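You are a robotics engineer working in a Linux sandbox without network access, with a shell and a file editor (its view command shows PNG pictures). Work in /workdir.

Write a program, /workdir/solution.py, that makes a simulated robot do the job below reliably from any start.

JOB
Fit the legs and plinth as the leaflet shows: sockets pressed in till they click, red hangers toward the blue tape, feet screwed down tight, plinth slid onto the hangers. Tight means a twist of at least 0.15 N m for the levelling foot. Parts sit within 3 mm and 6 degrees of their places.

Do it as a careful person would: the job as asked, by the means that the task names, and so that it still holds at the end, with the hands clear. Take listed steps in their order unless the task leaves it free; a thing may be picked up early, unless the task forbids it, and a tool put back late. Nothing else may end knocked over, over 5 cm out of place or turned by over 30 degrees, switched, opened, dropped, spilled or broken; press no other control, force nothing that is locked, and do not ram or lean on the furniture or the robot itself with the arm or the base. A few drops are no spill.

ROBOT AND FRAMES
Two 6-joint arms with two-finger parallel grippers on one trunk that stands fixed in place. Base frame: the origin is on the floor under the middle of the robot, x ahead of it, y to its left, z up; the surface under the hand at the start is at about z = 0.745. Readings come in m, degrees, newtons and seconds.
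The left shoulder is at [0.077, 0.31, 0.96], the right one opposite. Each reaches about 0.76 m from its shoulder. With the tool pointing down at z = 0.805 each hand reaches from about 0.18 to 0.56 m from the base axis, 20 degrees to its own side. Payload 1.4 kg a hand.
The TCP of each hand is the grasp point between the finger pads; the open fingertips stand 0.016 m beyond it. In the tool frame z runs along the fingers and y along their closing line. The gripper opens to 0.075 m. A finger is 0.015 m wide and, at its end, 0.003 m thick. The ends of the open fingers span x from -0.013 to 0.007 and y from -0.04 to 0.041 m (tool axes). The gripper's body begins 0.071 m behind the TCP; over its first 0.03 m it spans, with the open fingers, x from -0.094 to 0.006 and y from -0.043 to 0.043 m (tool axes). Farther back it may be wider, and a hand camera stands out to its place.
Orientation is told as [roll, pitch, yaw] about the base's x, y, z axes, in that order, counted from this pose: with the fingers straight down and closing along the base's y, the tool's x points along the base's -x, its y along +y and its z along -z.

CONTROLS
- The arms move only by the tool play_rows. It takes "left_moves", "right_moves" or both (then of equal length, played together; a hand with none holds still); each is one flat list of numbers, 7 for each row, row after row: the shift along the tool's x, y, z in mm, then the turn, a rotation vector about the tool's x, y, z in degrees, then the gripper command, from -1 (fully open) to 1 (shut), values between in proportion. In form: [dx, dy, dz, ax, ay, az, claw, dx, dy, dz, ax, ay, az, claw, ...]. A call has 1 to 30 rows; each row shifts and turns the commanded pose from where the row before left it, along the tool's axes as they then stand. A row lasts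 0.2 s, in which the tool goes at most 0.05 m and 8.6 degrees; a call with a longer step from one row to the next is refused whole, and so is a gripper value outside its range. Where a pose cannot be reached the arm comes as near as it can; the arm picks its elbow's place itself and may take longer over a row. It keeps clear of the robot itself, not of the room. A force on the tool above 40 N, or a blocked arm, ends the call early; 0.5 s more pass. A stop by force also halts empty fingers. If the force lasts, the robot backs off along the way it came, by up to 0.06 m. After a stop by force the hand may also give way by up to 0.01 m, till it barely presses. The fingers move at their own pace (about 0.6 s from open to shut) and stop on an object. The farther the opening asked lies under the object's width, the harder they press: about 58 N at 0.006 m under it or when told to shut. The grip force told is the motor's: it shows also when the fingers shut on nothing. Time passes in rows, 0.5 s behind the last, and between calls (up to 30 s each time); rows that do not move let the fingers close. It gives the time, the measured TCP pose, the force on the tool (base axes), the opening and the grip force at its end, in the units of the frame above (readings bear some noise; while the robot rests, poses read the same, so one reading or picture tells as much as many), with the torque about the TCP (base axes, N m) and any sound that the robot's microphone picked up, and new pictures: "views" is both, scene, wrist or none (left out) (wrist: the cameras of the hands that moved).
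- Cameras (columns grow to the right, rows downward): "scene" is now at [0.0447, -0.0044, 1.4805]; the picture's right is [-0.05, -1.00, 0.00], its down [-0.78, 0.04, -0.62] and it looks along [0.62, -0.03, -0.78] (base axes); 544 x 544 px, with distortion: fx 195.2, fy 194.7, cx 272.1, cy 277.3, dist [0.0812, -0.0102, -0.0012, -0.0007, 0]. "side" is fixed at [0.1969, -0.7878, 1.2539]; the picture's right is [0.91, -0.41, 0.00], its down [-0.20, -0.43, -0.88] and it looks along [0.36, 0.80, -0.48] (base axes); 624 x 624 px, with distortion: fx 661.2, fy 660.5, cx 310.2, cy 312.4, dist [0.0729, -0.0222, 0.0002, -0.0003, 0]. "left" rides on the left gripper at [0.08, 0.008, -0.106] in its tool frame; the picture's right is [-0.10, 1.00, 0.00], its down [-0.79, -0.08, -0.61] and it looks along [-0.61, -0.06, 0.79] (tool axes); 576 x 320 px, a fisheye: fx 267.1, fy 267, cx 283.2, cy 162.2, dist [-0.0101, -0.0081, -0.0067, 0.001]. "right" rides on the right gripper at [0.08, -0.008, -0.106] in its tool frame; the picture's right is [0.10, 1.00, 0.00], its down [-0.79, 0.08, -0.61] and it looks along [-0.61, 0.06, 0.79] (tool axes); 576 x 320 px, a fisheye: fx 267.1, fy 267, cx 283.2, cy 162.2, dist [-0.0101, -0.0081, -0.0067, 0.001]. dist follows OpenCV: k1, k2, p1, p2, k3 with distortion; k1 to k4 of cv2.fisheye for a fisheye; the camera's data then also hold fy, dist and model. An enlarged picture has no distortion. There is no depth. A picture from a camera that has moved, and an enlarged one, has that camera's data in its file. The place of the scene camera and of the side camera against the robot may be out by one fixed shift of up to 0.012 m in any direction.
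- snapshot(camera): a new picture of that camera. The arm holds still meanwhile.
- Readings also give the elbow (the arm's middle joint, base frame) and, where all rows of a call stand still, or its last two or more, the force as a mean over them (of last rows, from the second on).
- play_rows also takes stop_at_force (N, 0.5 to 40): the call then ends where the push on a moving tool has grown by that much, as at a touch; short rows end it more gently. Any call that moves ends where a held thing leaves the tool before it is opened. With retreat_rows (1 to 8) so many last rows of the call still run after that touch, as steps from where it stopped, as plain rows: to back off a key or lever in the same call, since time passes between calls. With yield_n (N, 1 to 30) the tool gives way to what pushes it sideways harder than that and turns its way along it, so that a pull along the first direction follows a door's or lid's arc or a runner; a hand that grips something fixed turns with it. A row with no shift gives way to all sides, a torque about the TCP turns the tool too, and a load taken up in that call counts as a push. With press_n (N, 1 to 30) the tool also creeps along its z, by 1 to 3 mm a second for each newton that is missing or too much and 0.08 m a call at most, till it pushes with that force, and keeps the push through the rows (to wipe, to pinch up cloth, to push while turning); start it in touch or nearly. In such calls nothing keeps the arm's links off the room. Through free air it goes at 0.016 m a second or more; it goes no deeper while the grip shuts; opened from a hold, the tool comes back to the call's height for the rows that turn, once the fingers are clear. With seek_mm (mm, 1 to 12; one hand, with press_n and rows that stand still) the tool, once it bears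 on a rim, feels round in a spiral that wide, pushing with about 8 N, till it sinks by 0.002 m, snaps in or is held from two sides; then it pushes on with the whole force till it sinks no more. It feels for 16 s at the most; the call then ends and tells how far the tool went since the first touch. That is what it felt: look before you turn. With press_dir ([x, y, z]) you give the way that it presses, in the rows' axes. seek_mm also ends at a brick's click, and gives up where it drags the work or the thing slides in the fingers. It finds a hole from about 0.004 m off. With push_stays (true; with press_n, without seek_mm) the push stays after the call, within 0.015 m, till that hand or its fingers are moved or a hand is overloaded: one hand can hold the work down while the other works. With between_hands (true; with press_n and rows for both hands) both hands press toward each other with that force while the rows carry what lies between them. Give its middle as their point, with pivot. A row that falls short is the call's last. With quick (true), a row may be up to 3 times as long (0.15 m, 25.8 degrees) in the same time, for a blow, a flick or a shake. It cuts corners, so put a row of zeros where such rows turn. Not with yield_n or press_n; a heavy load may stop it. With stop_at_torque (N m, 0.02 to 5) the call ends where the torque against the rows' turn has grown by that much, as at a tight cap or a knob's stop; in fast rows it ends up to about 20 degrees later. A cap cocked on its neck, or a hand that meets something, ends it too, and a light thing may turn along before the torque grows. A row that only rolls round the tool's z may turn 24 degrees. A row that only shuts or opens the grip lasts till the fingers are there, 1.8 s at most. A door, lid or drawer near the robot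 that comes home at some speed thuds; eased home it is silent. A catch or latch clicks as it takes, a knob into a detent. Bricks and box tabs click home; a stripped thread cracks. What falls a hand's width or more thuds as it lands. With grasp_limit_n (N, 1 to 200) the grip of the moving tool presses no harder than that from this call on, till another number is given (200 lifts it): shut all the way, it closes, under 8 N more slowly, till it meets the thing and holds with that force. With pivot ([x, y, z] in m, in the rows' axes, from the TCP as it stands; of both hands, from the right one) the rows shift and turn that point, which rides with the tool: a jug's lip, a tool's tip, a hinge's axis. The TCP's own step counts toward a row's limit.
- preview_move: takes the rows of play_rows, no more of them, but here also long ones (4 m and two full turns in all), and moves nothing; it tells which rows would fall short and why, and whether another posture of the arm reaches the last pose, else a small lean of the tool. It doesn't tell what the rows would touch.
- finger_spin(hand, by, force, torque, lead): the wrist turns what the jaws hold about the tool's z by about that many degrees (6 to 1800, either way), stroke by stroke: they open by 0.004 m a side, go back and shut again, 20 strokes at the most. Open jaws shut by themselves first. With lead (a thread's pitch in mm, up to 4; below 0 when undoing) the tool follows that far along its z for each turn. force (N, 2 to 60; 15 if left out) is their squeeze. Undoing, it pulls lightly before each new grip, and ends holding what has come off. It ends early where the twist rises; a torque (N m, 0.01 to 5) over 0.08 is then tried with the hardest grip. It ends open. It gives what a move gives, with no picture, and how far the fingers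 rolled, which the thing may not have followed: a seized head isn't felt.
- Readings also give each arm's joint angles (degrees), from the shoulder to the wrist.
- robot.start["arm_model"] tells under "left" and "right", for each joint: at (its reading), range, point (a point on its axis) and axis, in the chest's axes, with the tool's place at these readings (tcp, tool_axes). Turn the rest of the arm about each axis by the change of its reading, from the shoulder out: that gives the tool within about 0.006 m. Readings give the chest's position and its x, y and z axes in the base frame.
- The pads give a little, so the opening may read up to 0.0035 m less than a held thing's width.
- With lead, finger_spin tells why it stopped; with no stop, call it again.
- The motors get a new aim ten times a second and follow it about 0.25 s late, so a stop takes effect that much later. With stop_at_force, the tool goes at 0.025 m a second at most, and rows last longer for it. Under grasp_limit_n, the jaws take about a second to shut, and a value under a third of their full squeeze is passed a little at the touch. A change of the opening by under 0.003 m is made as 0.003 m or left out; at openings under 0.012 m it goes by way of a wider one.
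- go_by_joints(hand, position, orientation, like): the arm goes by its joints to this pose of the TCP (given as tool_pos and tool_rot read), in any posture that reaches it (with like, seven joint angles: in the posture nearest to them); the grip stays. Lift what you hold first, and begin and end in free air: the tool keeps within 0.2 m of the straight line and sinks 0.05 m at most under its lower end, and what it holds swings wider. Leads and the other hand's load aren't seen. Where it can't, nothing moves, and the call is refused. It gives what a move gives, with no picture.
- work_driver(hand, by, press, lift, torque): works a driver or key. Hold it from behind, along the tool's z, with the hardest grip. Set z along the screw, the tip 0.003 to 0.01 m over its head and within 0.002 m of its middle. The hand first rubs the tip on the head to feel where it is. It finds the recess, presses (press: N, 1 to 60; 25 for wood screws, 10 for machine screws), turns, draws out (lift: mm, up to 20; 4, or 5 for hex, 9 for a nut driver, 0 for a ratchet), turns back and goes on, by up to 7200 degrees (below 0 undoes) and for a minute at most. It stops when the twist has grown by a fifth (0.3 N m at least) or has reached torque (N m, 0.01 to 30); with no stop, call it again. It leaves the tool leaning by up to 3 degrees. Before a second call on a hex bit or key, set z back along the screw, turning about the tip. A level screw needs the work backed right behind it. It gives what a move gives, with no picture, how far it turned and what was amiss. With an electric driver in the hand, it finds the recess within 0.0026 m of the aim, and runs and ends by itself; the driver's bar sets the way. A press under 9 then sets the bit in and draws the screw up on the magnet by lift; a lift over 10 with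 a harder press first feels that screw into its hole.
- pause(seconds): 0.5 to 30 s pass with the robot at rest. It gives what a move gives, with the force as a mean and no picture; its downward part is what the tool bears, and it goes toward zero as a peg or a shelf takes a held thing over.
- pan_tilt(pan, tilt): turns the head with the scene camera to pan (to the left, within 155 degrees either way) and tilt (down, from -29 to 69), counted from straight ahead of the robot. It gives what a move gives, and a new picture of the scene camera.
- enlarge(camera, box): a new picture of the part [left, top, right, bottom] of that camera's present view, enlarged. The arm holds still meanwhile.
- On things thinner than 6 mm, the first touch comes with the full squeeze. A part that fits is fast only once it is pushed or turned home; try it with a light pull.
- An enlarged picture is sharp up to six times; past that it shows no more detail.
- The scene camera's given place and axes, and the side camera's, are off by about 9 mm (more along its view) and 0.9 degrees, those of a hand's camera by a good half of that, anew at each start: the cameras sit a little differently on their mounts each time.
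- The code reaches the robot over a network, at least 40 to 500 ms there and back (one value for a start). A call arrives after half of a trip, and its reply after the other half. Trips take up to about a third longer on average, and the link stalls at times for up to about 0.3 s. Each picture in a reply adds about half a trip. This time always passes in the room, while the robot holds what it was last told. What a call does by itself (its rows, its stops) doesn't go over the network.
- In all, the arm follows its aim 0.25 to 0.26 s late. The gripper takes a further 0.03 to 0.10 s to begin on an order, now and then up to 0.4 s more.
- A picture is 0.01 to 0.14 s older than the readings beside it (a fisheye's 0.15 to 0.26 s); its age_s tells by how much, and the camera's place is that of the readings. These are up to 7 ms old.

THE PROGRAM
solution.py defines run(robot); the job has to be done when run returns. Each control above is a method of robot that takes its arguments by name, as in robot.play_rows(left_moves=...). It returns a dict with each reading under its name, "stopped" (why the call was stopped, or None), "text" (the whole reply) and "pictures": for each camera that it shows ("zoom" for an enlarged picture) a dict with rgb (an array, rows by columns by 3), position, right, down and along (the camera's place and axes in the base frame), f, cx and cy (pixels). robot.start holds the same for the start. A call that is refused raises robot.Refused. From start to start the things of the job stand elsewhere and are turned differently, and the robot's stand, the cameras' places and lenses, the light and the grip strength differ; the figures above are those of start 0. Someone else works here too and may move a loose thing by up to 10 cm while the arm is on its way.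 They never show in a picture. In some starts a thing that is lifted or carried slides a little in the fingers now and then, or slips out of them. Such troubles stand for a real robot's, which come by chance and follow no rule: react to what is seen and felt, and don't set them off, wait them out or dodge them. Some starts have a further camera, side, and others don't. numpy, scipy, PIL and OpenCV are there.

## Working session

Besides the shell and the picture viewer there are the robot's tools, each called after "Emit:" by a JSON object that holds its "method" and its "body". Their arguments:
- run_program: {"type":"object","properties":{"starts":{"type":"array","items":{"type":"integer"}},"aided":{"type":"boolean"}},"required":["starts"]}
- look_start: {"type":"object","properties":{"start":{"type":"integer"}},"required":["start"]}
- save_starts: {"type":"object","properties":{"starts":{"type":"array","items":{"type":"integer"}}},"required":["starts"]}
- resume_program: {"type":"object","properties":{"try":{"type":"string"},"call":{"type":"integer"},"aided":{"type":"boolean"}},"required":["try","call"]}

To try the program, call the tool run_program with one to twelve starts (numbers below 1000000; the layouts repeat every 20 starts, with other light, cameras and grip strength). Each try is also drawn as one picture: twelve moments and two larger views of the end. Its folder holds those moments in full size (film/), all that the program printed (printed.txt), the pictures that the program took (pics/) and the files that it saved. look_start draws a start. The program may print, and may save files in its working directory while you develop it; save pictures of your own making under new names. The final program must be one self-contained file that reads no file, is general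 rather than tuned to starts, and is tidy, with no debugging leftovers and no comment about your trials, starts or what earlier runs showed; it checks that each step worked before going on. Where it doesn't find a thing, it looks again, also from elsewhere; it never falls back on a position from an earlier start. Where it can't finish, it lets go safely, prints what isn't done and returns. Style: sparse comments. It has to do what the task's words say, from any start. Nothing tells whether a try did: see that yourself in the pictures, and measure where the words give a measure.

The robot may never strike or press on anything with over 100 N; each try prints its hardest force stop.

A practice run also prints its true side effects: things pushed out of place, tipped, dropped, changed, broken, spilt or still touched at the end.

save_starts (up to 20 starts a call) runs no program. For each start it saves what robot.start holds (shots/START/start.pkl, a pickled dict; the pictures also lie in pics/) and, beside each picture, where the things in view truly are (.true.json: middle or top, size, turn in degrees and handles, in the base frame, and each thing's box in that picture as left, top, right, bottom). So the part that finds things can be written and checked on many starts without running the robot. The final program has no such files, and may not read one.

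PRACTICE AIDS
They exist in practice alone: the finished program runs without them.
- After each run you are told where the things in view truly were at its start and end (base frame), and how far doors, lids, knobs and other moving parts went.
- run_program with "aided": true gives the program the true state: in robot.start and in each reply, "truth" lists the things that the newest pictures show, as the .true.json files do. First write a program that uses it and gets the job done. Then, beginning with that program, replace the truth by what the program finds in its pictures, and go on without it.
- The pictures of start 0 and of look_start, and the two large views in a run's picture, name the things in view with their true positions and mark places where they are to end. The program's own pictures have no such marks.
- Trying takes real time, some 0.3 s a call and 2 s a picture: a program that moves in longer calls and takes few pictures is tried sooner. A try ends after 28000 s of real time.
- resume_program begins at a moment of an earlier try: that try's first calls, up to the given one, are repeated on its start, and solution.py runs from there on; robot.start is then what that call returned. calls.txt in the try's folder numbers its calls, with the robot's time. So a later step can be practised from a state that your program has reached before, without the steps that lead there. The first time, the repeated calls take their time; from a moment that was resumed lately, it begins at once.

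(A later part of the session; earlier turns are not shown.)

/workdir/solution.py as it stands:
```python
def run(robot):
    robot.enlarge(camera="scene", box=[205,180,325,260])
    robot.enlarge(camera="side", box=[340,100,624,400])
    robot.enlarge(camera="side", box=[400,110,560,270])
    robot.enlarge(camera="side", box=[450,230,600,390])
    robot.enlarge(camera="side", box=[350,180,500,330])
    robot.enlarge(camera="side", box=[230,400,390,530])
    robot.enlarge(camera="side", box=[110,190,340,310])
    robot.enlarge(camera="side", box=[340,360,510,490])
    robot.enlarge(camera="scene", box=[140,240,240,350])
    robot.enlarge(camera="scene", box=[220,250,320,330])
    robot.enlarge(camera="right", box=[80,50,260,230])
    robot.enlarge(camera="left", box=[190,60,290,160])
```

View /workdir/runs/002_start0/film.png

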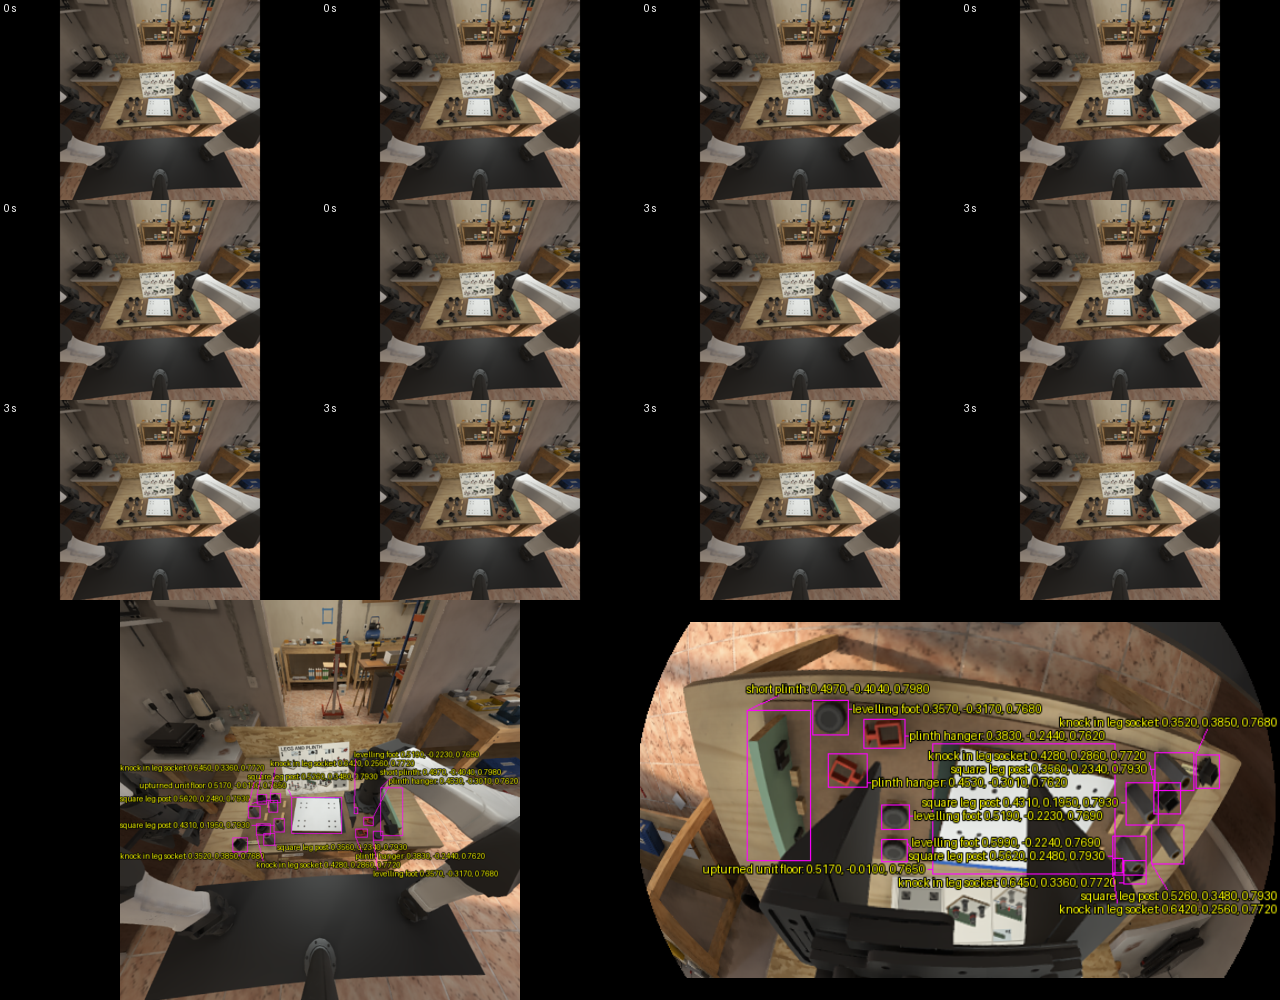

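View /workdir/runs/002_start0/pics/001_zoom.png

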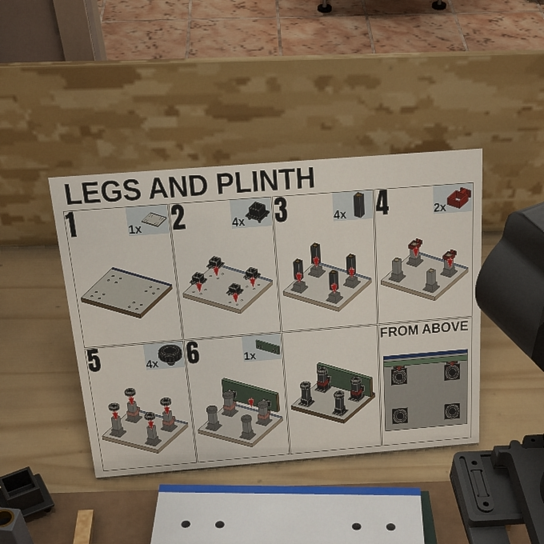

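View /workdir/runs/002_start0/pics/002_zoom.png

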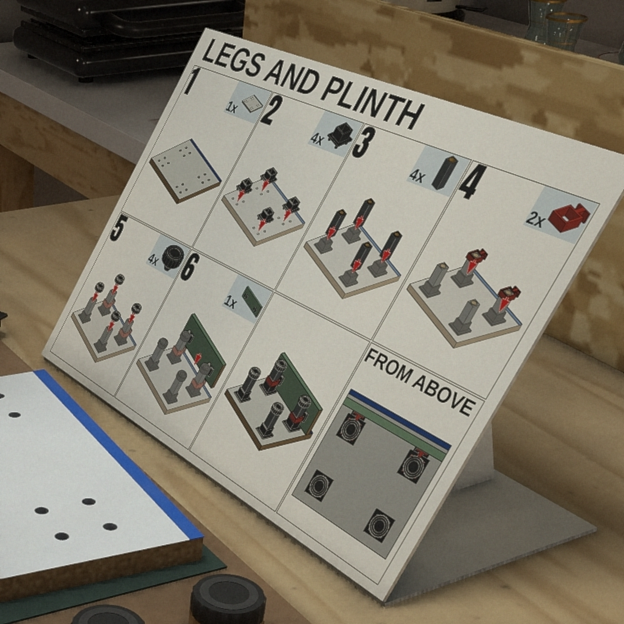

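View /workdir/runs/002_start0/pics/006_zoom.png

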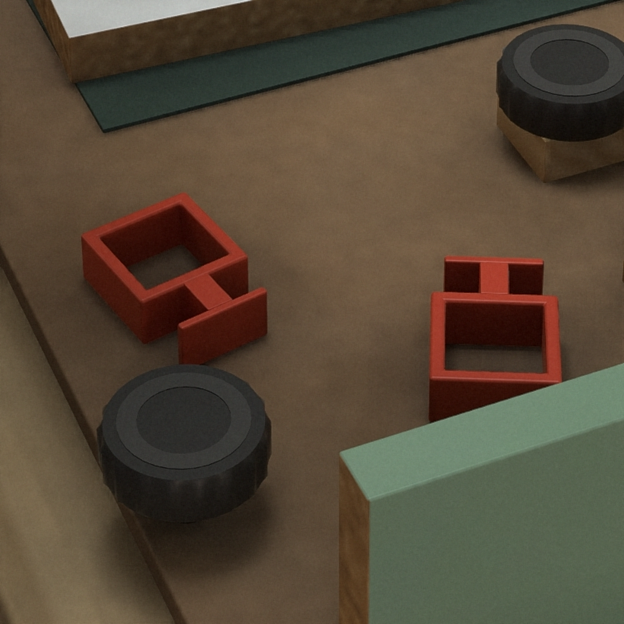

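View /workdir/runs/002_start0/pics/007_zoom.png

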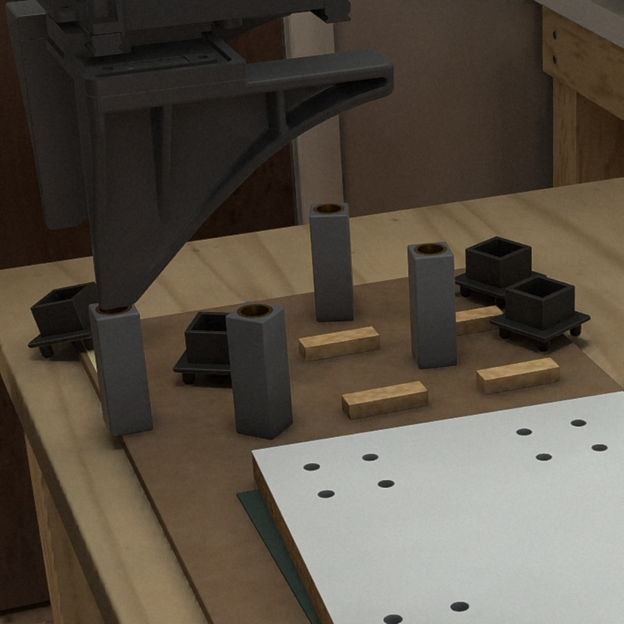

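View /workdir/runs/002_start0/pics/009_zoom.png

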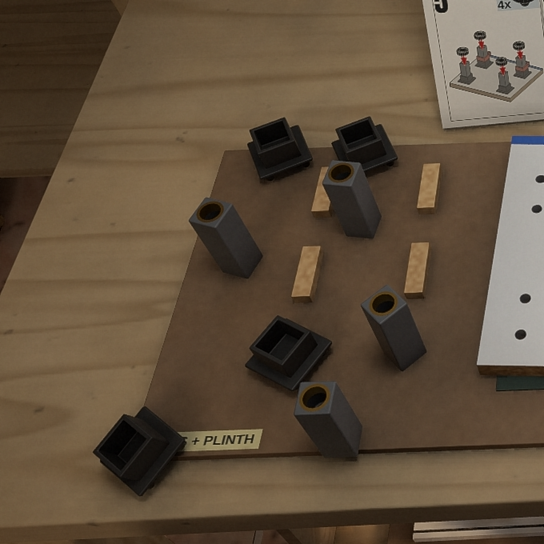

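View /workdir/runs/002_start0/pics/011_zoom.png

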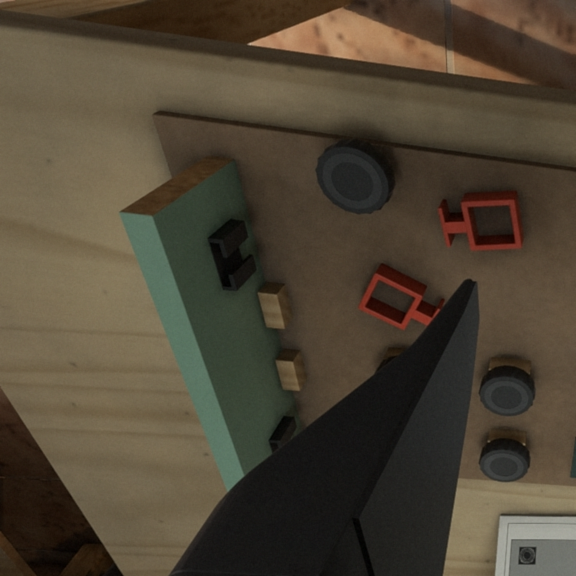

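```bash
cd /workdir; cat > survey.py <<'E'
import pickle, json, numpy as np, glob
for i in range(20):
    s=pickle.load(open(f'shots/{i}/start.pkl','rb'))
    th={}
    for f in glob.glob(f'shots/{i}/pics/*.true.json'):
        for t in json.load(open(f))['things']:
            th[(t['name'],tuple(t['centre']))]=t
    print('==',i,list(s['pictures']),'L',s['left_tool_pos'],'R',s['right_tool_pos'],s['head pan, tilt'],s['chest position'])
    for nm in ['upturned unit floor','knock in leg socket','square leg post','plinth hanger','levelling foot','short plinth']:
        print('  ',nm[-6:],' | '.join('%.3f %.3f %.3f y%d%s'%(*t['centre'],t['yaw'],(' T%d'%t['tilt'] if t['tilt'] else '')) for (n,c),t in sorted(th.items()) if n==nm), [t['size'] for (n,c),t in th.items() if n==nm][0] if i==0 or nm in('upturned unit floor',) else '')
    o=[(n,c) for (n,c) in th if n not in ['upturned unit floor','knock in leg socket','square leg post','plinth hanger','levelling foot','short plinth']]
    if o: print(o)
E
python3 survey.py
```

```text
== 0 ['scene', 'right', 'left', 'side'] L [0.27, 0.4564, 0.9762] R [0.2861, -0.1707, 1.0298] [-2.8, 51.7] [0.0001, -0.0, 0.9599]
    floor 0.517 -0.010 0.765 y-94 [0.268, 0.24, 0.018]
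   socket 0.352 0.385 0.768 y53 T15 | 0.428 0.286 0.772 y-30 | 0.642 0.256 0.772 y-154 | 0.645 0.336 0.772 y-64 [0.05, 0.05, 0.036]
   g post 0.356 0.234 0.793 y-1 | 0.431 0.195 0.793 y44 | 0.526 0.348 0.793 y71 | 0.562 0.248 0.793 y-9 [0.026, 0.026, 0.078]
   hanger 0.383 -0.244 0.762 y-170 | 0.453 -0.301 0.762 y-27 [0.035, 0.05, 0.016]
   g foot 0.357 -0.317 0.768 y0 | 0.518 -0.303 0.769 y-91 | 0.519 -0.223 0.769 y-91 | 0.599 -0.224 0.769 y-91 [0.044, 0.044, 0.029]
   plinth 0.497 -0.404 0.798 y179 [0.268, 0.024, 0.088]
== 1 ['scene', 'right', 'left', 'side'] L [0.2739, 0.4438, 0.9747] R [0.337, -0.208, 0.9759] [-3.4, 62.7] [0.0001, -0.0001, 0.9599]
    floor 0.565 -0.040 0.765 y-90 [0.268, 0.24, 0.018]
   socket 0.468 0.270 0.772 y117 | 0.513 0.169 0.773 y117 T2 | 0.519 0.390 0.768 y85 T15 | 0.648 0.328 0.772 y7 
   g post 0.397 0.306 0.793 y64 | 0.409 0.194 0.793 y-72 | 0.604 0.152 0.793 y105 | 0.766 0.306 0.758 y11 T90 
   hanger 0.400 -0.038 0.762 y-148 | 0.502 -0.317 0.762 y-176 
   g foot 0.415 -0.233 0.768 y-171 | 0.568 -0.277 0.769 y39 T1 | 0.577 -0.366 0.768 y-14 | 0.686 -0.348 0.768 y-9 
   plinth 0.550 -0.421 0.798 y180 
== 2 ['scene', 'right', 'left', 'side'] L [0.2867, 0.427, 0.9738] R [0.3519, -0.2387, 0.9759] [-3.8, 62.0] [-0.0001, 0.0002, 0.96]
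    floor 0.509 -0.059 0.765 y-90 [0.268, 0.24, 0.018]
   socket 0.367 0.375 0.768 y2 T15 | 0.510 0.312 0.772 y-79 | 0.532 0.232 0.773 y-129 T2 | 0.624 0.328 0.772 y-30 
   g post 0.343 0.291 0.793 y-47 | 0.353 0.118 0.793 y20 | 0.421 0.161 0.793 y-97 | 0.442 0.252 0.793 y167 
   hanger 0.342 -0.201 0.762 y-65 | 0.430 -0.383 0.762 y79 
   g foot 0.451 -0.263 0.768 y-179 | 0.515 -0.339 0.769 y-90 | 0.607 -0.365 0.769 y127 T2 | 0.622 -0.277 0.769 y-173 T2 
   plinth 0.495 -0.439 0.798 y-180 
== 3 ['scene', 'right', 'left', 'side'] L [0.3062, 0.1334, 0.9764] R [0.2999, -0.1475, 1.0204] [5.2, 63.4] [-0.0001, -0.0002, 0.9601]
    floor 0.408 0.012 0.765 y-90 [0.268, 0.24, 0.018]
   socket 0.281 0.333 0.772 y164 | 0.366 0.349 0.772 y25 T1 | 0.454 0.392 0.772 y-93 | 0.552 0.386 0.768 y136 T12 
   g post 0.243 0.017 0.793 y135 | 0.264 0.225 0.793 y-134 | 0.272 0.409 0.793 y-164 | 0.450 0.293 0.793 y175 
   hanger 0.236 -0.301 0.761 y-116 T15 | 0.345 -0.258 0.762 y157 
   g foot 0.348 -0.168 0.768 y14 | 0.416 -0.268 0.769 y-90 | 0.496 -0.267 0.769 y-90 | 0.543 -0.162 0.768 y-170 
   plinth 0.431 -0.337 0.798 y6 
== 4 ['scene', 'right', 'left', 'side'] L [0.2431, 0.4829, 0.9757] R [0.2774, -0.4397, 0.9749] [6.8, 62.6] [0.0, 0.0, 0.9598]
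    floor 0.433 0.060 0.765 y-13 [0.268, 0.24, 0.018]
   socket 0.455 0.275 0.773 y-90 | 0.460 0.483 0.768 y-98 T15 | 0.545 0.418 0.772 y21 | 0.588 0.313 0.772 y38 
   g post 0.303 0.383 0.793 y21 | 0.390 0.463 0.793 y22 | 0.520 0.250 0.793 y-122 | 0.574 0.240 0.793 y12 
   hanger 0.318 -0.133 0.762 y-77 | 0.363 -0.255 0.762 y-28 
   g foot 0.448 -0.267 0.768 y-173 | 0.460 -0.164 0.769 y-48 T2 | 0.550 -0.140 0.769 y-90 | 0.552 -0.256 0.769 y145 T1 
   plinth 0.450 -0.321 0.798 y-180 
== 5 ['scene', 'right', 'left', 'side'] L [0.2424, 0.4846, 0.9754] R [0.2786, -0.4393, 1.0156] [10.7, 66.0] [-0.0, -0.0, 0.96]
    floor 0.513 0.101 0.765 y-89 [0.268, 0.24, 0.018]
   socket 0.339 0.382 0.768 y92 T15 | 0.401 0.504 0.772 y-92 | 0.488 0.453 0.772 y-166 | 0.587 0.318 0.773 y-89 
   g post 0.340 0.279 0.793 y156 | 0.442 0.339 0.793 y-90 | 0.470 0.519 0.793 y-93 | 0.682 0.331 0.777 y-177 T56 
   hanger 0.345 -0.100 0.762 y-43 T18 | 0.451 -0.176 0.762 y-160 
   g foot 0.328 0.085 0.759 y-47 T45 | 0.428 -0.087 0.768 y159 | 0.525 -0.207 0.769 y-19 T2 | 0.652 -0.155 0.768 y131 
   plinth 0.507 -0.280 0.798 y-179 
== 6 ['scene', 'right', 'left', 'side'] L [0.2924, 0.1632, 1.0117] R [0.2704, -0.4559, 0.974] [9.9, 60.2] [0.0001, -0.0002, 0.9601]
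    floor 0.456 0.079 0.765 y-91 [0.268, 0.24, 0.018]
   socket 0.283 0.218 0.768 y81 T15 | 0.295 0.449 0.772 y-61 | 0.459 0.467 0.772 y39 | 0.552 0.464 0.772 y-100 
   g post 0.307 0.121 0.793 y-178 | 0.341 0.316 0.793 y16 | 0.389 0.351 0.793 y-37 | 0.519 0.409 0.793 y-2 
   hanger 0.377 -0.210 0.762 y-94 | 0.407 -0.140 0.762 y-150 
   g foot 0.475 -0.249 0.768 y-105 | 0.484 -0.138 0.769 y-80 T2 | 0.537 -0.203 0.769 y-91 | 0.571 -0.136 0.769 y34 T1 
   plinth 0.435 -0.302 0.798 y179 
== 7 ['scene', 'right', 'left', 'side'] L [0.3381, 0.2014, 0.9759] R [0.3102, -0.1208, 0.9759] [9.2, 63.7] [-0.0002, 0.0003, 0.96]
    floor 0.414 0.109 0.765 y-91 [0.268, 0.24, 0.018]
   socket 0.244 0.403 0.768 y-70 T15 | 0.365 0.541 0.768 y168 T15 | 0.498 0.452 0.772 y107 T1 | 0.530 0.367 0.772 y-143 
   g post 0.254 0.204 0.793 y-71 | 0.262 0.293 0.793 y-14 | 0.305 0.592 0.758 y-6 T90 | 0.494 0.293 0.793 y62 
   hanger 0.243 0.000 0.762 y137 | 0.342 -0.160 0.762 y79 
   g foot 0.215 -0.142 0.767 y-87 T94 | 0.330 -0.305 0.769 y96 T1 | 0.427 -0.143 0.769 y68 T2 | 0.566 -0.132 0.759 y86 
   plinth 0.523 -0.302 0.798 y25 
== 8 ['scene', 'right', 'left', 'side'] L [0.2773, 0.439, 0.9754] R [0.2794, -0.1811, 1.0331] [-2.9, 62.0] [0.0002, 0.0001, 0.96]
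    floor 0.458 -0.034 0.765 y-89 [0.268, 0.24, 0.018]
   socket 0.279 0.311 0.768 y84 T15 | 0.417 0.282 0.773 y-25 T2 | 0.427 0.390 0.768 y-33 T15 | 0.538 0.383 0.768 y-100 T15 
   g post 0.295 0.030 0.793 y-25 | 0.399 0.173 0.793 y-80 | 0.521 0.248 0.793 y-86 | 0.565 0.246 0.793 y-55 
   hanger 0.297 -0.350 0.762 y-58 | 0.385 -0.296 0.762 y8 
   g foot 0.293 -0.238 0.768 y57 | 0.459 -0.290 0.769 y-9 T2 | 0.499 -0.226 0.769 y12 T1 | 0.585 -0.317 0.768 y-152 T45 
   plinth 0.449 -0.415 0.798 y-179 
== 9 ['scene', 'right', 'left', 'side'] L [0.3306, 0.2155, 0.9756] R [0.2633, -0.0721, 1.0202] [11.5, 62.7] [0.0, 0.0, 0.96]
    floor 0.413 0.097 0.765 y-90 [0.268, 0.24, 0.018]
   socket 0.243 0.351 0.768 y110 T15 | 0.446 0.502 0.772 y-92 | 0.527 0.286 0.772 y46 T1 | 0.560 0.413 0.768 y-6 T15 
   g post 0.302 0.479 0.793 y-95 | 0.355 0.402 0.793 y-179 | 0.367 0.577 0.758 y66 T90 | 0.418 0.378 0.793 y-64 
   hanger 0.261 -0.099 0.762 y-61 | 0.352 -0.234 0.762 y88 
   g foot 0.289 -0.177 0.768 y-100 | 0.357 -0.144 0.768 y-14 | 0.467 -0.161 0.769 y1 T1 | 0.566 -0.165 0.759 y-136 
   plinth 0.400 -0.284 0.798 y-180 
== 10 ['scene', 'right', 'left', 'side'] L [0.2726, 0.4458, 0.9746] R [0.3021, -0.1407, 1.0158] [2.0, 68.8] [-0.0001, 0.0001, 0.9601]
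    floor 0.458 -0.012 0.765 y-89 [0.268, 0.24, 0.018]
   socket 0.419 0.178 0.773 y57 T2 | 0.458 0.332 0.772 y68 T1 | 0.565 0.245 0.772 y-13 | 0.573 0.355 0.772 y-105 
   g post 0.308 0.300 0.793 y-4 | 0.328 0.440 0.784 y-74 | 0.339 0.259 0.793 y-78 | 0.484 0.444 0.784 y122 
   hanger 0.371 -0.268 0.762 y111 | 0.378 -0.195 0.762 y-142 
   g foot 0.443 -0.313 0.769 y-86 T2 | 0.467 -0.212 0.769 y-89 | 0.550 -0.253 0.768 y45 | 0.562 -0.182 0.769 y-172 T2 
   plinth 0.450 -0.393 0.798 y-179 
== 11 ['scene', 'right', 'left', 'side'] L [0.3037, 0.1373, 0.9761] R [0.2954, -0.1563, 0.9761] [0.2, 60.7] [0.0001, 0.0002, 0.96]
    floor 0.465 0.010 0.765 y-90 [0.268, 0.24, 0.018]
   socket 0.358 0.197 0.772 y-47 | 0.427 0.297 0.773 y-112 T2 | 0.472 0.396 0.772 y-109 | 0.573 0.394 0.772 y37 
   g post 0.312 0.278 0.793 y-5 | 0.349 0.340 0.793 y103 | 0.637 0.189 0.783 y91 T36 | 0.673 0.239 0.760 y-112 T89 
   hanger 0.300 -0.233 0.762 y129 | 0.402 -0.308 0.762 y-153 
   g foot 0.283 -0.054 0.759 y10 | 0.432 -0.207 0.768 y82 | 0.470 -0.270 0.769 y-90 | 0.584 -0.288 0.769 y111 T1 
   plinth 0.450 -0.371 0.798 y-180 
== 12 ['scene', 'right', 'left', 'side'] L [0.2637, 0.0745, 1.0132] R [0.2281, -0.4964, 0.9744] [2.3, 61.2] [-0.0, 0.0001, 0.9601]
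    floor 0.475 0.012 0.765 y-91 [0.268, 0.24, 0.018]
   socket 0.321 0.435 0.768 y-144 T15 | 0.436 0.342 0.773 y-154 T2 | 0.468 0.227 0.773 y-91 | 0.558 0.226 0.773 y-91 
   g post 0.286 0.250 0.784 y-92 | 0.306 -0.033 0.793 y-43 | 0.333 0.207 0.793 y89 | 0.339 0.321 0.793 y-165 
   hanger 0.297 -0.250 0.761 y66 T17 | 0.340 -0.354 0.762 y-152 
   g foot 0.440 -0.269 0.769 y81 T1 | 0.478 -0.189 0.769 y-91 | 0.558 -0.190 0.769 y-91 | 0.600 -0.281 0.768 y-136 
   plinth 0.580 -0.412 0.798 y19 
== 13 ['scene', 'right', 'left', 'side'] L [0.2552, 0.4727, 0.9752] R [0.2683, -0.4545, 0.9753] [7.8, 55.7] [0.0, -0.0, 0.9599]
    floor 0.506 0.079 0.765 y-89 [0.268, 0.24, 0.018]
   socket 0.437 0.471 0.768 y132 T15 | 0.506 0.306 0.772 y-52 | 0.588 0.461 0.772 y113 | 0.637 0.374 0.768 y-153 T15 
   g post 0.350 0.186 0.793 y178 | 0.397 0.377 0.793 y-35 | 0.426 0.254 0.793 y-86 | 0.504 0.427 0.793 y-77 
   hanger 0.362 -0.234 0.762 y103 | 0.456 -0.167 0.762 y140 
   g foot 0.357 -0.160 0.768 y-70 | 0.494 -0.253 0.769 y-138 T1 | 0.606 -0.174 0.769 y-25 T2 | 0.622 -0.253 0.769 y-132 T2 
   plinth 0.509 -0.334 0.798 y-178 
== 14 ['scene', 'right', 'left', 'side'] L [0.2958, 0.4064, 0.9708] R [0.2135, -0.5072, 1.0038] [-0.2, 57.5] [0.0, 0.0001, 0.9599]
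    floor 0.515 -0.095 0.765 y-89 [0.268, 0.24, 0.018]
   socket 0.346 0.102 0.768 y-179 T15 | 0.361 0.339 0.768 y-84 T15 | 0.557 0.310 0.772 y110 | 0.599 0.180 0.772 y-114 T1 
   g post 0.401 0.381 0.758 y-179 T90 | 0.415 0.157 0.793 y6 | 0.493 0.176 0.793 y114 | 0.621 0.078 0.793 y-122 
   hanger 0.348 -0.108 0.762 y166 | 0.430 -0.392 0.762 y-52 
   g foot 0.329 -0.301 0.759 y-89 T45 | 0.499 -0.356 0.769 y5 T2 | 0.522 -0.295 0.769 y-89 | 0.634 -0.405 0.769 y179 T1 
   plinth 0.584 -0.507 0.798 y19 
== 15 ['scene', 'right', 'left', 'side'] L [0.325, 0.2222, 0.9771] R [0.2889, -0.4236, 0.9758] [7.0, 68.8] [-0.0001, 0.0001, 0.96]
    floor 0.348 0.073 0.765 y180 [0.268, 0.24, 0.018]
   socket 0.247 0.240 0.768 y-152 T15 | 0.372 0.371 0.772 y89 | 0.383 0.468 0.772 y-64 | 0.568 0.458 0.768 y25 T15 
   g post 0.260 0.425 0.793 y-20 | 0.370 0.291 0.793 y-106 | 0.492 0.223 0.795 y-59 | 0.546 0.268 0.793 y-172 
   hanger 0.254 -0.181 0.762 y-24 | 0.324 -0.079 0.762 y92 
   g foot 0.390 -0.191 0.769 y-79 T1 | 0.422 -0.097 0.769 y-90 | 0.535 -0.102 0.769 y25 T1 | 0.553 -0.216 0.768 y-94 
   plinth 0.401 -0.278 0.798 y180 
== 16 ['scene', 'right', 'left', 'side'] L [0.2973, 0.1518, 0.9763] R [0.3182, -0.0998, 0.9756] [8.4, 62.7] [0.0, 0.0001, 0.9602]
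    floor 0.414 0.035 0.765 y-90 [0.268, 0.24, 0.018]
   socket 0.297 0.231 0.772 y172 | 0.314 0.304 0.772 y157 | 0.395 0.451 0.772 y149 | 0.418 0.349 0.773 y-66 
   g post 0.248 0.296 0.793 y121 | 0.252 0.421 0.793 y141 | 0.289 0.522 0.758 y-5 T90 | 0.614 0.361 0.758 y-93 T90 
   hanger 0.253 -0.178 0.762 y106 | 0.298 -0.278 0.762 y19 
   g foot 0.247 -0.112 0.768 y-83 | 0.254 0.111 0.768 y-103 | 0.382 -0.251 0.769 y-131 T1 | 0.565 -0.216 0.764 y-29 T64 
   plinth 0.398 -0.346 0.798 y180 
== 17 ['scene', 'right', 'left', 'side'] L [0.2537, 0.4735, 0.9755] R [0.3147, -0.1103, 0.9758] [7.9, 56.1] [0.0001, 0.0001, 0.96]
    floor 0.465 0.060 0.765 y-90 [0.268, 0.24, 0.018]
   socket 0.383 0.248 0.772 y-36 | 0.425 0.332 0.772 y-141 T1 | 0.514 0.292 0.773 y128 T2 | 0.605 0.369 0.768 y-12 T15 
   g post 0.368 0.523 0.758 y100 T90 | 0.458 0.411 0.793 y-104 | 0.532 0.443 0.793 y-79 | 0.537 0.394 0.793 y-9 
   hanger 0.295 -0.102 0.762 y165 | 0.332 -0.247 0.762 y167 
   g foot 0.456 -0.256 0.769 y122 T1 | 0.470 -0.140 0.769 y-90 | 0.584 -0.127 0.769 y106 T1 | 0.600 -0.234 0.768 y43 
   plinth 0.450 -0.321 0.798 y-180 
== 18 ['scene', 'right', 'left', 'side'] L [0.305, 0.1346, 0.9762] R [0.3001, -0.1439, 1.0039] [1.7, 60.8] [-0.0001, -0.0001, 0.9601]
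    floor 0.473 -0.005 0.765 y-91 [0.268, 0.24, 0.018]
   socket 0.373 0.207 0.772 y-159 | 0.379 0.291 0.772 y0 | 0.501 0.392 0.772 y-25 | 0.560 0.303 0.773 y-91 
   g post 0.304 -0.033 0.793 y73 | 0.339 0.390 0.793 y134 | 0.390 0.442 0.784 y133 | 0.586 0.393 0.793 y164 
   hanger 0.295 0.027 0.760 y-155 T16 | 0.342 -0.320 0.762 y-159 
   g foot 0.474 -0.206 0.769 y-91 | 0.511 -0.330 0.768 y158 | 0.554 -0.207 0.769 y-91 | 0.598 -0.319 0.768 y149 
   plinth 0.450 -0.386 0.798 y179 
== 19 ['scene', 'right', 'left', 'side'] L [0.2646, 0.4562, 0.9751] R [0.301, -0.1435, 0.9757] [3.8, 65.3] [0.0, 0.0001, 0.96]
    floor 0.407 0.015 0.765 y-90 [0.268, 0.24, 0.018]
   socket 0.253 0.383 0.772 y-51 | 0.365 0.195 0.772 y112 T1 | 0.470 0.196 0.772 y-19 T1 | 0.547 0.278 0.768 y119 T15 
   g post 0.379 0.402 0.793 y-96 | 0.437 0.382 0.793 y-171 | 0.464 0.425 0.793 y164 | 0.525 0.413 0.793 y169 
   hanger 0.318 -0.164 0.762 y-131 | 0.327 -0.251 0.762 y94 
   g foot 0.414 -0.185 0.769 y-90 | 0.420 -0.296 0.769 y36 T1 | 0.479 -0.144 0.768 y156 T45 | 0.533 -0.264 0.768 y-99 
   plinth 0.395 -0.366 0.798 y-180 
```

```bash
cd /workdir; cat > mont.py <<'E'
import pickle, numpy as np, cv2
ims=[]
for i in range(20):
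    s=pickle.load(open(f'shots/{i}/start.pkl','rb'))
    im=s['pictures']['side']['rgb'][130:624,:, ::-1].copy()
    cv2.putText(im,str(i),(5,30),0,1,(0,255,255),2)
    ims.append(im)
for k in range(0,20,6):
    g=ims[k:k+6]
    while len(g)<6: g.append(np.zeros_like(ims[0]))
    cv2.imwrite(f'pics/side_{k}.png',np.vstack([np.hstack(g[:3]),np.hstack(g[3:])]))
E
python3 mont.py
```

```text
(no output)
```

View /workdir/pics/side_0.png

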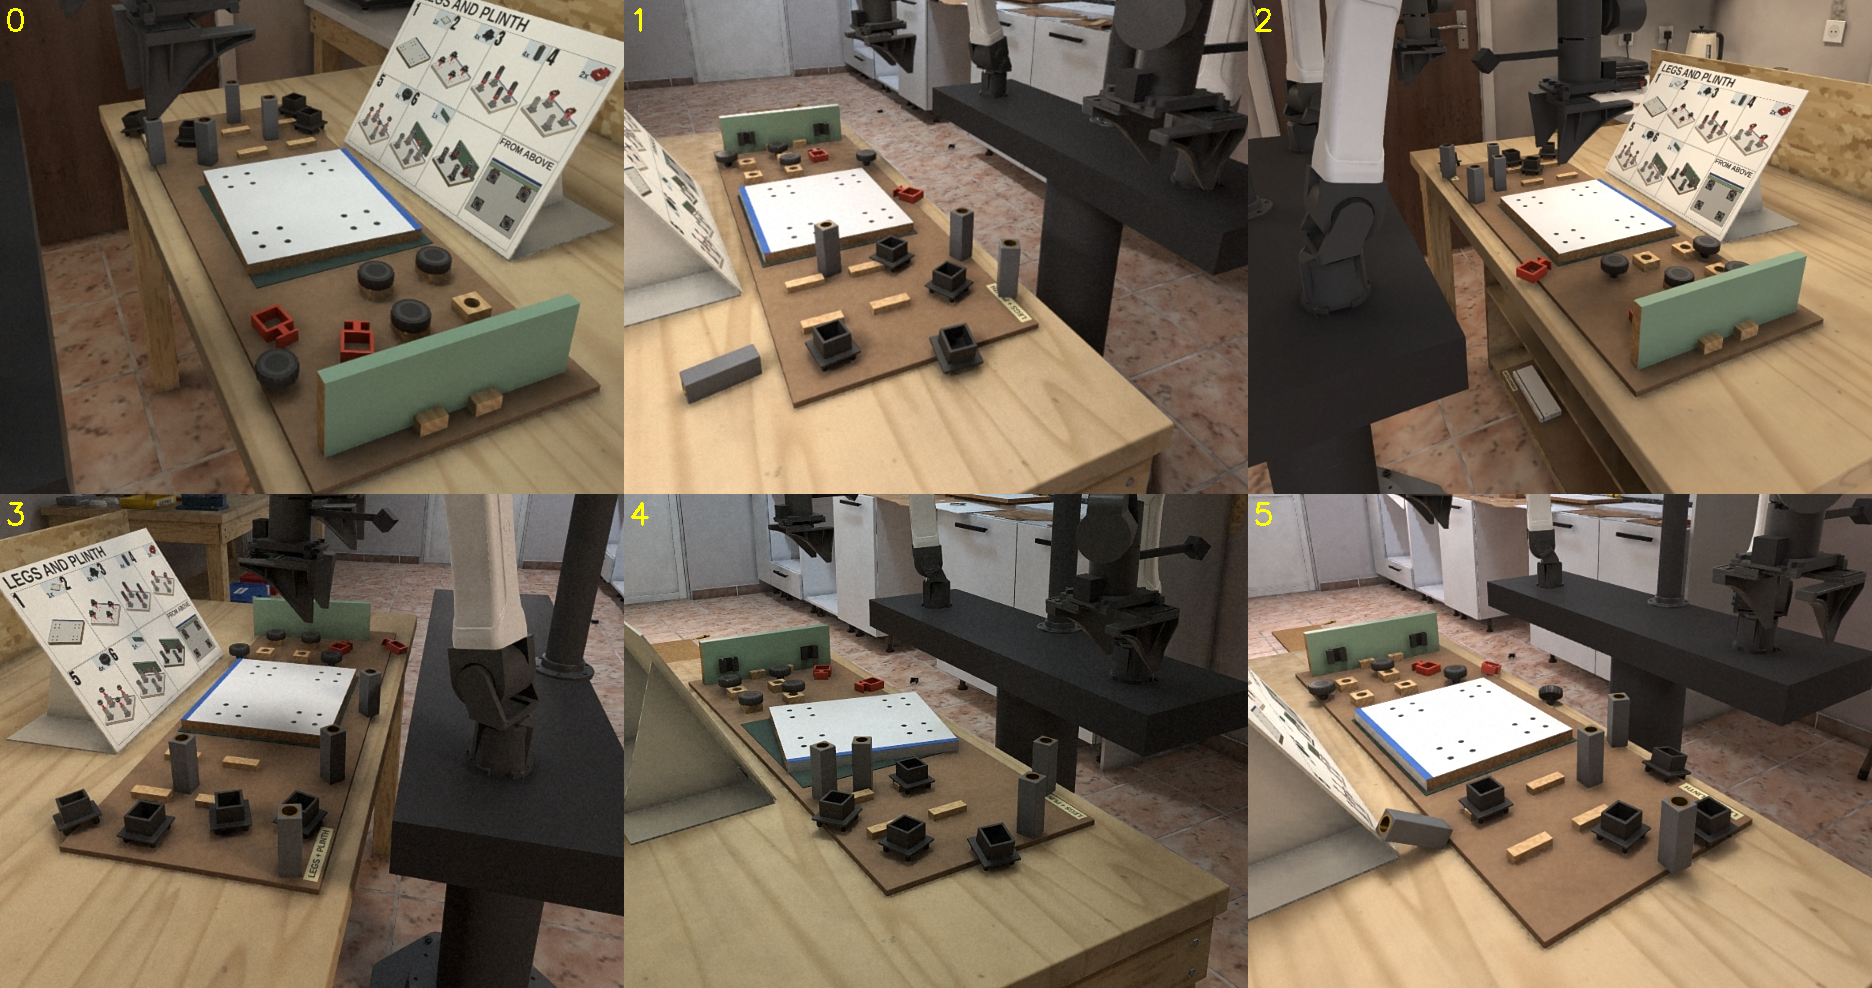

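```bash
cd /workdir; mkdir -p src exp; cat > kin0.py <<'E'
import pickle, numpy as np
from scipy.spatial.transform import Rotation as Rot
np.set_printoptions(precision=4,suppress=True,linewidth=160)
def fk(m,q):
    R=np.eye(3);t=np.zeros(3);P=[];A=[]
    for i in range(7):
        a=np.array(m['axis'][i]);p=np.array(m['point'][i])
        P.append(R@p+t);A.append(R@a)
        if not a.any(): continue
        r=Rot.from_rotvec(a/np.linalg.norm(a)*np.radians(q[i]-m['at'][i])).as_matrix()
        t=R@(p-r@p)+t;R=R@r
    return R@np.array(m['tcp'])+t,R@np.array(m['tool_axes']).T,np.array(P),np.array(A)
for i in (0,5):
  s=pickle.load(open(f'shots/{i}/start.pkl','rb'))
  for h in('left','right'):
    p,R,P,A=fk(s['arm_model'][h],[0,0,0,90,90,90,0])
    print(i,h,p);print(R);print(np.c_[P,A])
for i in range(0,20,3):
  s=pickle.load(open(f'shots/{i}/start.pkl','rb'))
  for c in('scene','left','right'):
    p=s['pictures'][c];print(i,c,p['rgb'].shape,p['f'],p['fy'],p['cx'],p['cy'],p['dist'],end=' ')
    if c!='scene':
        R=Rot.from_euler('xyz',s[c+'_tool_rot'],degrees=True).as_matrix()@np.diag([-1,1,-1])
        print(R.T@(p['position']-s[c+'_tool_pos']),R.T@p['along'])
    else: print(p['position'])
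E
python3 kin0.py
```

```text
0 left [0.281  0.3    0.0837]
[[-1.      0.     -0.0001]
 [ 0.      1.     -0.    ]
 [ 0.0001 -0.     -1.    ]]
[[ 0.06    0.3    -0.0409  0.      0.     -1.    ]
 [ 0.08    0.2999  0.     -0.      1.      0.    ]
 [ 0.08    0.2999  0.      0.      0.      0.    ]
 [ 0.08    0.3     0.264  -0.      1.     -0.    ]
 [ 0.325   0.3     0.324  -0.      1.     -0.    ]
 [ 0.3645  0.3     0.2499  1.0001  0.     -0.0002]
 [ 0.325   0.3     0.2147  0.0001  0.      1.    ]]
0 right [ 0.281  -0.3     0.0837]
[[-1.     -0.     -0.    ]
 [-0.0001  1.      0.0001]
 [ 0.      0.0001 -1.    ]]
[[ 0.06   -0.3    -0.0409  0.      0.      1.    ]
 [ 0.08   -0.3     0.      0.      1.      0.    ]
 [ 0.08   -0.3     0.      0.      0.      0.    ]
 [ 0.0799 -0.3     0.2639  0.      1.      0.    ]
 [ 0.325  -0.3     0.324   0.      1.      0.    ]
 [ 0.3645 -0.3     0.25   -1.      0.      0.0001]
 [ 0.325  -0.3     0.2147 -0.      0.0001 -1.    ]]
5 left [0.281  0.2999 0.0837]
[[-1.      0.     -0.0001]
 [ 0.      1.     -0.    ]
 [ 0.0001 -0.     -1.    ]]
[[ 0.06    0.3    -0.0409  0.      0.     -1.    ]
 [ 0.08    0.3    -0.      0.      1.      0.    ]
 [ 0.08    0.3    -0.      0.      0.      0.    ]
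 [ 0.08    0.3     0.264   0.      1.     -0.    ]
 [ 0.325   0.2999  0.324   0.      1.      0.    ]
 [ 0.3645  0.3     0.25    1.     -0.     -0.0001]
 [ 0.325   0.3     0.2147  0.0001  0.      1.    ]]
5 right [ 0.281  -0.2999  0.0837]
[[-1.      0.     -0.    ]
 [ 0.      1.      0.    ]
 [ 0.0001  0.     -1.    ]]
[[ 0.06   -0.3    -0.0409  0.      0.      1.    ]
 [ 0.08   -0.3     0.     -0.0001  1.      0.    ]
 [ 0.08   -0.3     0.      0.      0.      0.    ]
 [ 0.08   -0.3     0.264  -0.0001  1.     -0.    ]
 [ 0.3251 -0.2999  0.3239 -0.0001  1.     -0.    ]
 [ 0.3645 -0.3     0.25   -1.     -0.0001  0.0001]
 [ 0.325  -0.3     0.2146 -0.      0.     -1.    ]]
0 scene (544, 544, 3) 195.2 194.7 272.1 277.3 [ 0.0812 -0.0102 -0.0012 -0.0007  0.    ] [ 0.0447 -0.0044  1.4805]
0 left (320, 576, 3) 267.1 267.0 283.2 162.2 [-0.0101 -0.0081 -0.0067  0.001 ] [ 0.0791  0.0086 -0.1055] [-0.61   -0.0602  0.7902]
0 right (320, 576, 3) 267.1 267.0 283.2 162.2 [-0.0101 -0.0081 -0.0067  0.001 ] [ 0.08   -0.008  -0.1072] [-0.6103  0.0592  0.79  ]
3 scene (544, 544, 3) 214.1 213.5 272.1 277.3 [ 0.0812 -0.0102 -0.0012 -0.0007  0.    ] [0.0275 0.0066 1.4636]
3 left (320, 576, 3) 267.1 267.0 283.2 162.2 [-0.0101 -0.0081 -0.0067  0.001 ] [ 0.079   0.0086 -0.1056] [-0.6095 -0.0594  0.7905]
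3 right (320, 576, 3) 267.1 267.0 283.2 162.2 [-0.0101 -0.0081 -0.0067  0.001 ] [ 0.0801 -0.008  -0.1072] [-0.6099  0.0605  0.7903]
6 scene (544, 544, 3) 210.9 210.3 272.1 277.3 [ 0.0812 -0.0102 -0.0012 -0.0007  0.    ] [0.0316 0.0136 1.4678]
6 left (320, 576, 3) 267.1 267.0 283.2 162.2 [-0.0101 -0.0081 -0.0067  0.001 ] [ 0.0804  0.0077 -0.106 ] [-0.6098 -0.0615  0.7902]
6 right (320, 576, 3) 267.1 267.0 283.2 162.2 [-0.0101 -0.0081 -0.0067  0.001 ] [ 0.0791 -0.008  -0.1074] [-0.609   0.0594  0.791 ]
9 scene (544, 544, 3) 237.6 237.0 272.1 277.3 [ 0.0812 -0.0102 -0.0012 -0.0007  0.    ] [0.0274 0.0149 1.4645]
9 left (320, 576, 3) 267.1 267.0 283.2 162.2 [-0.0101 -0.0081 -0.0067  0.001 ] [ 0.0795  0.0086 -0.106 ] [-0.6089 -0.0591  0.7911]
9 right (320, 576, 3) 267.1 267.0 283.2 162.2 [-0.0101 -0.0081 -0.0067  0.001 ] [ 0.0795 -0.008  -0.107 ] [-0.609   0.0611  0.7908]
12 scene (544, 544, 3) 221.5 220.9 272.1 277.3 [ 0.0812 -0.0102 -0.0012 -0.0007  0.    ] [0.0312 0.0031 1.4665]
12 left (320, 576, 3) 267.1 267.0 283.2 162.2 [-0.0101 -0.0081 -0.0067  0.001 ] [ 0.0797  0.0086 -0.106 ] [-0.6081 -0.0589  0.7917]
12 right (320, 576, 3) 267.1 267.0 283.2 162.2 [-0.0101 -0.0081 -0.0067  0.001 ] [ 0.08   -0.0079 -0.1072] [-0.6087  0.0603  0.7911]
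15 scene (544, 544, 3) 204.0 203.4 272.1 277.3 [ 0.0812 -0.0102 -0.0012 -0.0007  0.    ] [0.0184 0.0079 1.4571]
15 left (320, 576, 3) 267.1 267.0 283.2 162.2 [-0.0101 -0.0081 -0.0067  0.001 ] [ 0.0786  0.0078 -0.1056] [-0.6093 -0.0597  0.7907]
15 right (320, 576, 3) 267.1 267.0 283.2 162.2 [-0.0101 -0.0081 -0.0067  0.001 ] [ 0.0801 -0.0073 -0.1073] [-0.6094  0.0601  0.7905]
18 scene (544, 544, 3) 250.9 250.2 272.1 277.3 [ 0.0812 -0.0102 -0.0012 -0.0007  0.    ] [0.0318 0.0023 1.467 ]
18 left (320, 576, 3) 267.1 267.0 283.2 162.2 [-0.0101 -0.0081 -0.0067  0.001 ] [ 0.0791  0.0086 -0.1058] [-0.6092 -0.0599  0.7908]
18 right (320, 576, 3) 267.1 267.0 283.2 162.2 [-0.0101 -0.0081 -0.0067  0.001 ] [ 0.0799 -0.0083 -0.1075] [-0.6089  0.0595  0.791 ]
```

```bash
cd /workdir; cat > exp/base.py <<'E'
import math, pickle
import numpy as np
import cv2
from scipy.spatial.transform import Rotation as Rot
np.set_printoptions(precision=4,suppress=True,linewidth=200)
DOWN=np.diag([-1.,1,-1])
def rv(v): return Rot.from_rotvec(v).as_matrix()
def log(R): return Rot.from_matrix(R).as_rotvec()
def rx(a): return rv([math.radians(a),0,0])
def ry(a): return rv([0,math.radians(a),0])
def rz(a): return rv([0,0,math.radians(a)])
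def ori(yaw,lean=0): return rz(yaw)@ry(-lean)@DOWN
def pose(r,h): return np.array(r[h+'_tool_pos']),Rot.from_euler('xyz',r[h+'_tool_rot'],degrees=True).as_matrix()@DOWN
def rows_between(p0,R0,p1,R1,g,mm=30,deg=6,n=None):
    w=log(R0.T@R1)
    n=n or max(1,int(math.ceil(max(np.linalg.norm(p1-p0)*1000/mm,np.degrees(np.linalg.norm(w))/deg))))
    out=[];R=R0
    for i in range(n):
        out.append([*(R.T@(p1-p0)/n*1000),*np.degrees(w/n),g]);R=R@rv(w/n)
    return out
class Bot:
    def __init__(s,robot):
        s.r=robot;s.last=robot.start;s.cmd={h:pose(robot.start,h) for h in('left','right')};s.g={'left':-1,'right':-1};s.rec=[]
    def play(s,h,rows,**k):
        for i in range(0,len(rows),30):
            s.last=s.r.play_rows(**{h+'_moves':[float(x) for r in rows[i:i+30] for x in r]},**k)
            if s.last['stopped']: print('stopped',s.last['stopped']);break
        return s.last
    def go(s,h,p,R,g=None,mm=30,deg=6,hold=0,**k):
        if g is not None:s.g[h]=g
        p=np.array(p,float)
        rows=rows_between(*s.cmd[h],p,R,s.g[h],mm,deg)+[[0]*6+[s.g[h]]]*hold
        s.cmd[h]=(p,R)
        return s.play(h,rows,**k)
    def err(s,h):
        p,R=pose(s.last,h)
        return np.round((p-s.cmd[h][0])*1000,1),np.round(np.degrees(log(R@s.cmd[h][1].T)),1)
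    def zoom(s,c,box,tag=''):
        r=s.r.enlarge(camera=c,box=[int(b) for b in box]);s.keep(r,tag);return r
    def keep(s,r,tag=''):
        s.rec.append(dict(tag=tag,**{k:(v if k!='pictures' else {c:{a:b for a,b in p.items() if a!='rgb'} for c,p in v.items()}) for k,v in r.items()}))
    def save(s): pickle.dump(s.rec,open('rec.pkl','wb'))
E
cat > exp/e1.py <<'E'
def run(robot):
    b=Bot(robot)
    r=b.go('left',[.1,.53,.98],ori(80));print(r['text']);print(b.err('left'))
    h='right'
    for i in range(3):
        r=b.play(h,[[0]*6+[-1]]*2);print('still',b.err(h))
    r=b.go(h,[.42,-.1,.90],ori(0));print(b.err(h),r['right_joint angles'],r['right_ft_force'])
    r=robot.pause(seconds=2);b.last=r;print(b.err(h),r['right_ft_force'])
    for ax in range(3):
        for d in [1]*10+[-1]*20+[1]*10:
            p=b.cmd[h][0].copy();p[ax]+=d*.001
            r=b.go(h,p,ori(0))
            print(ax,np.round((p-[.42,-.1,.9])*1000,1),np.round((pose(r,h)[0]-[.42,-.1,.9])*1000,1),r['right_tool_rot'],r['right_joint angles'],r['right_ft_force'])
    b.keep(robot.snapshot(camera='right'))
    b.zoom('right',[130,0,450,320])
    b.save()
E
cat > mk.sh <<'E'
#!/bin/sh
cat exp/base.py "$@" > solution.py
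E
chmod +x mk.sh; ./mk.sh exp/e1.py
```

```text
(no output)
```

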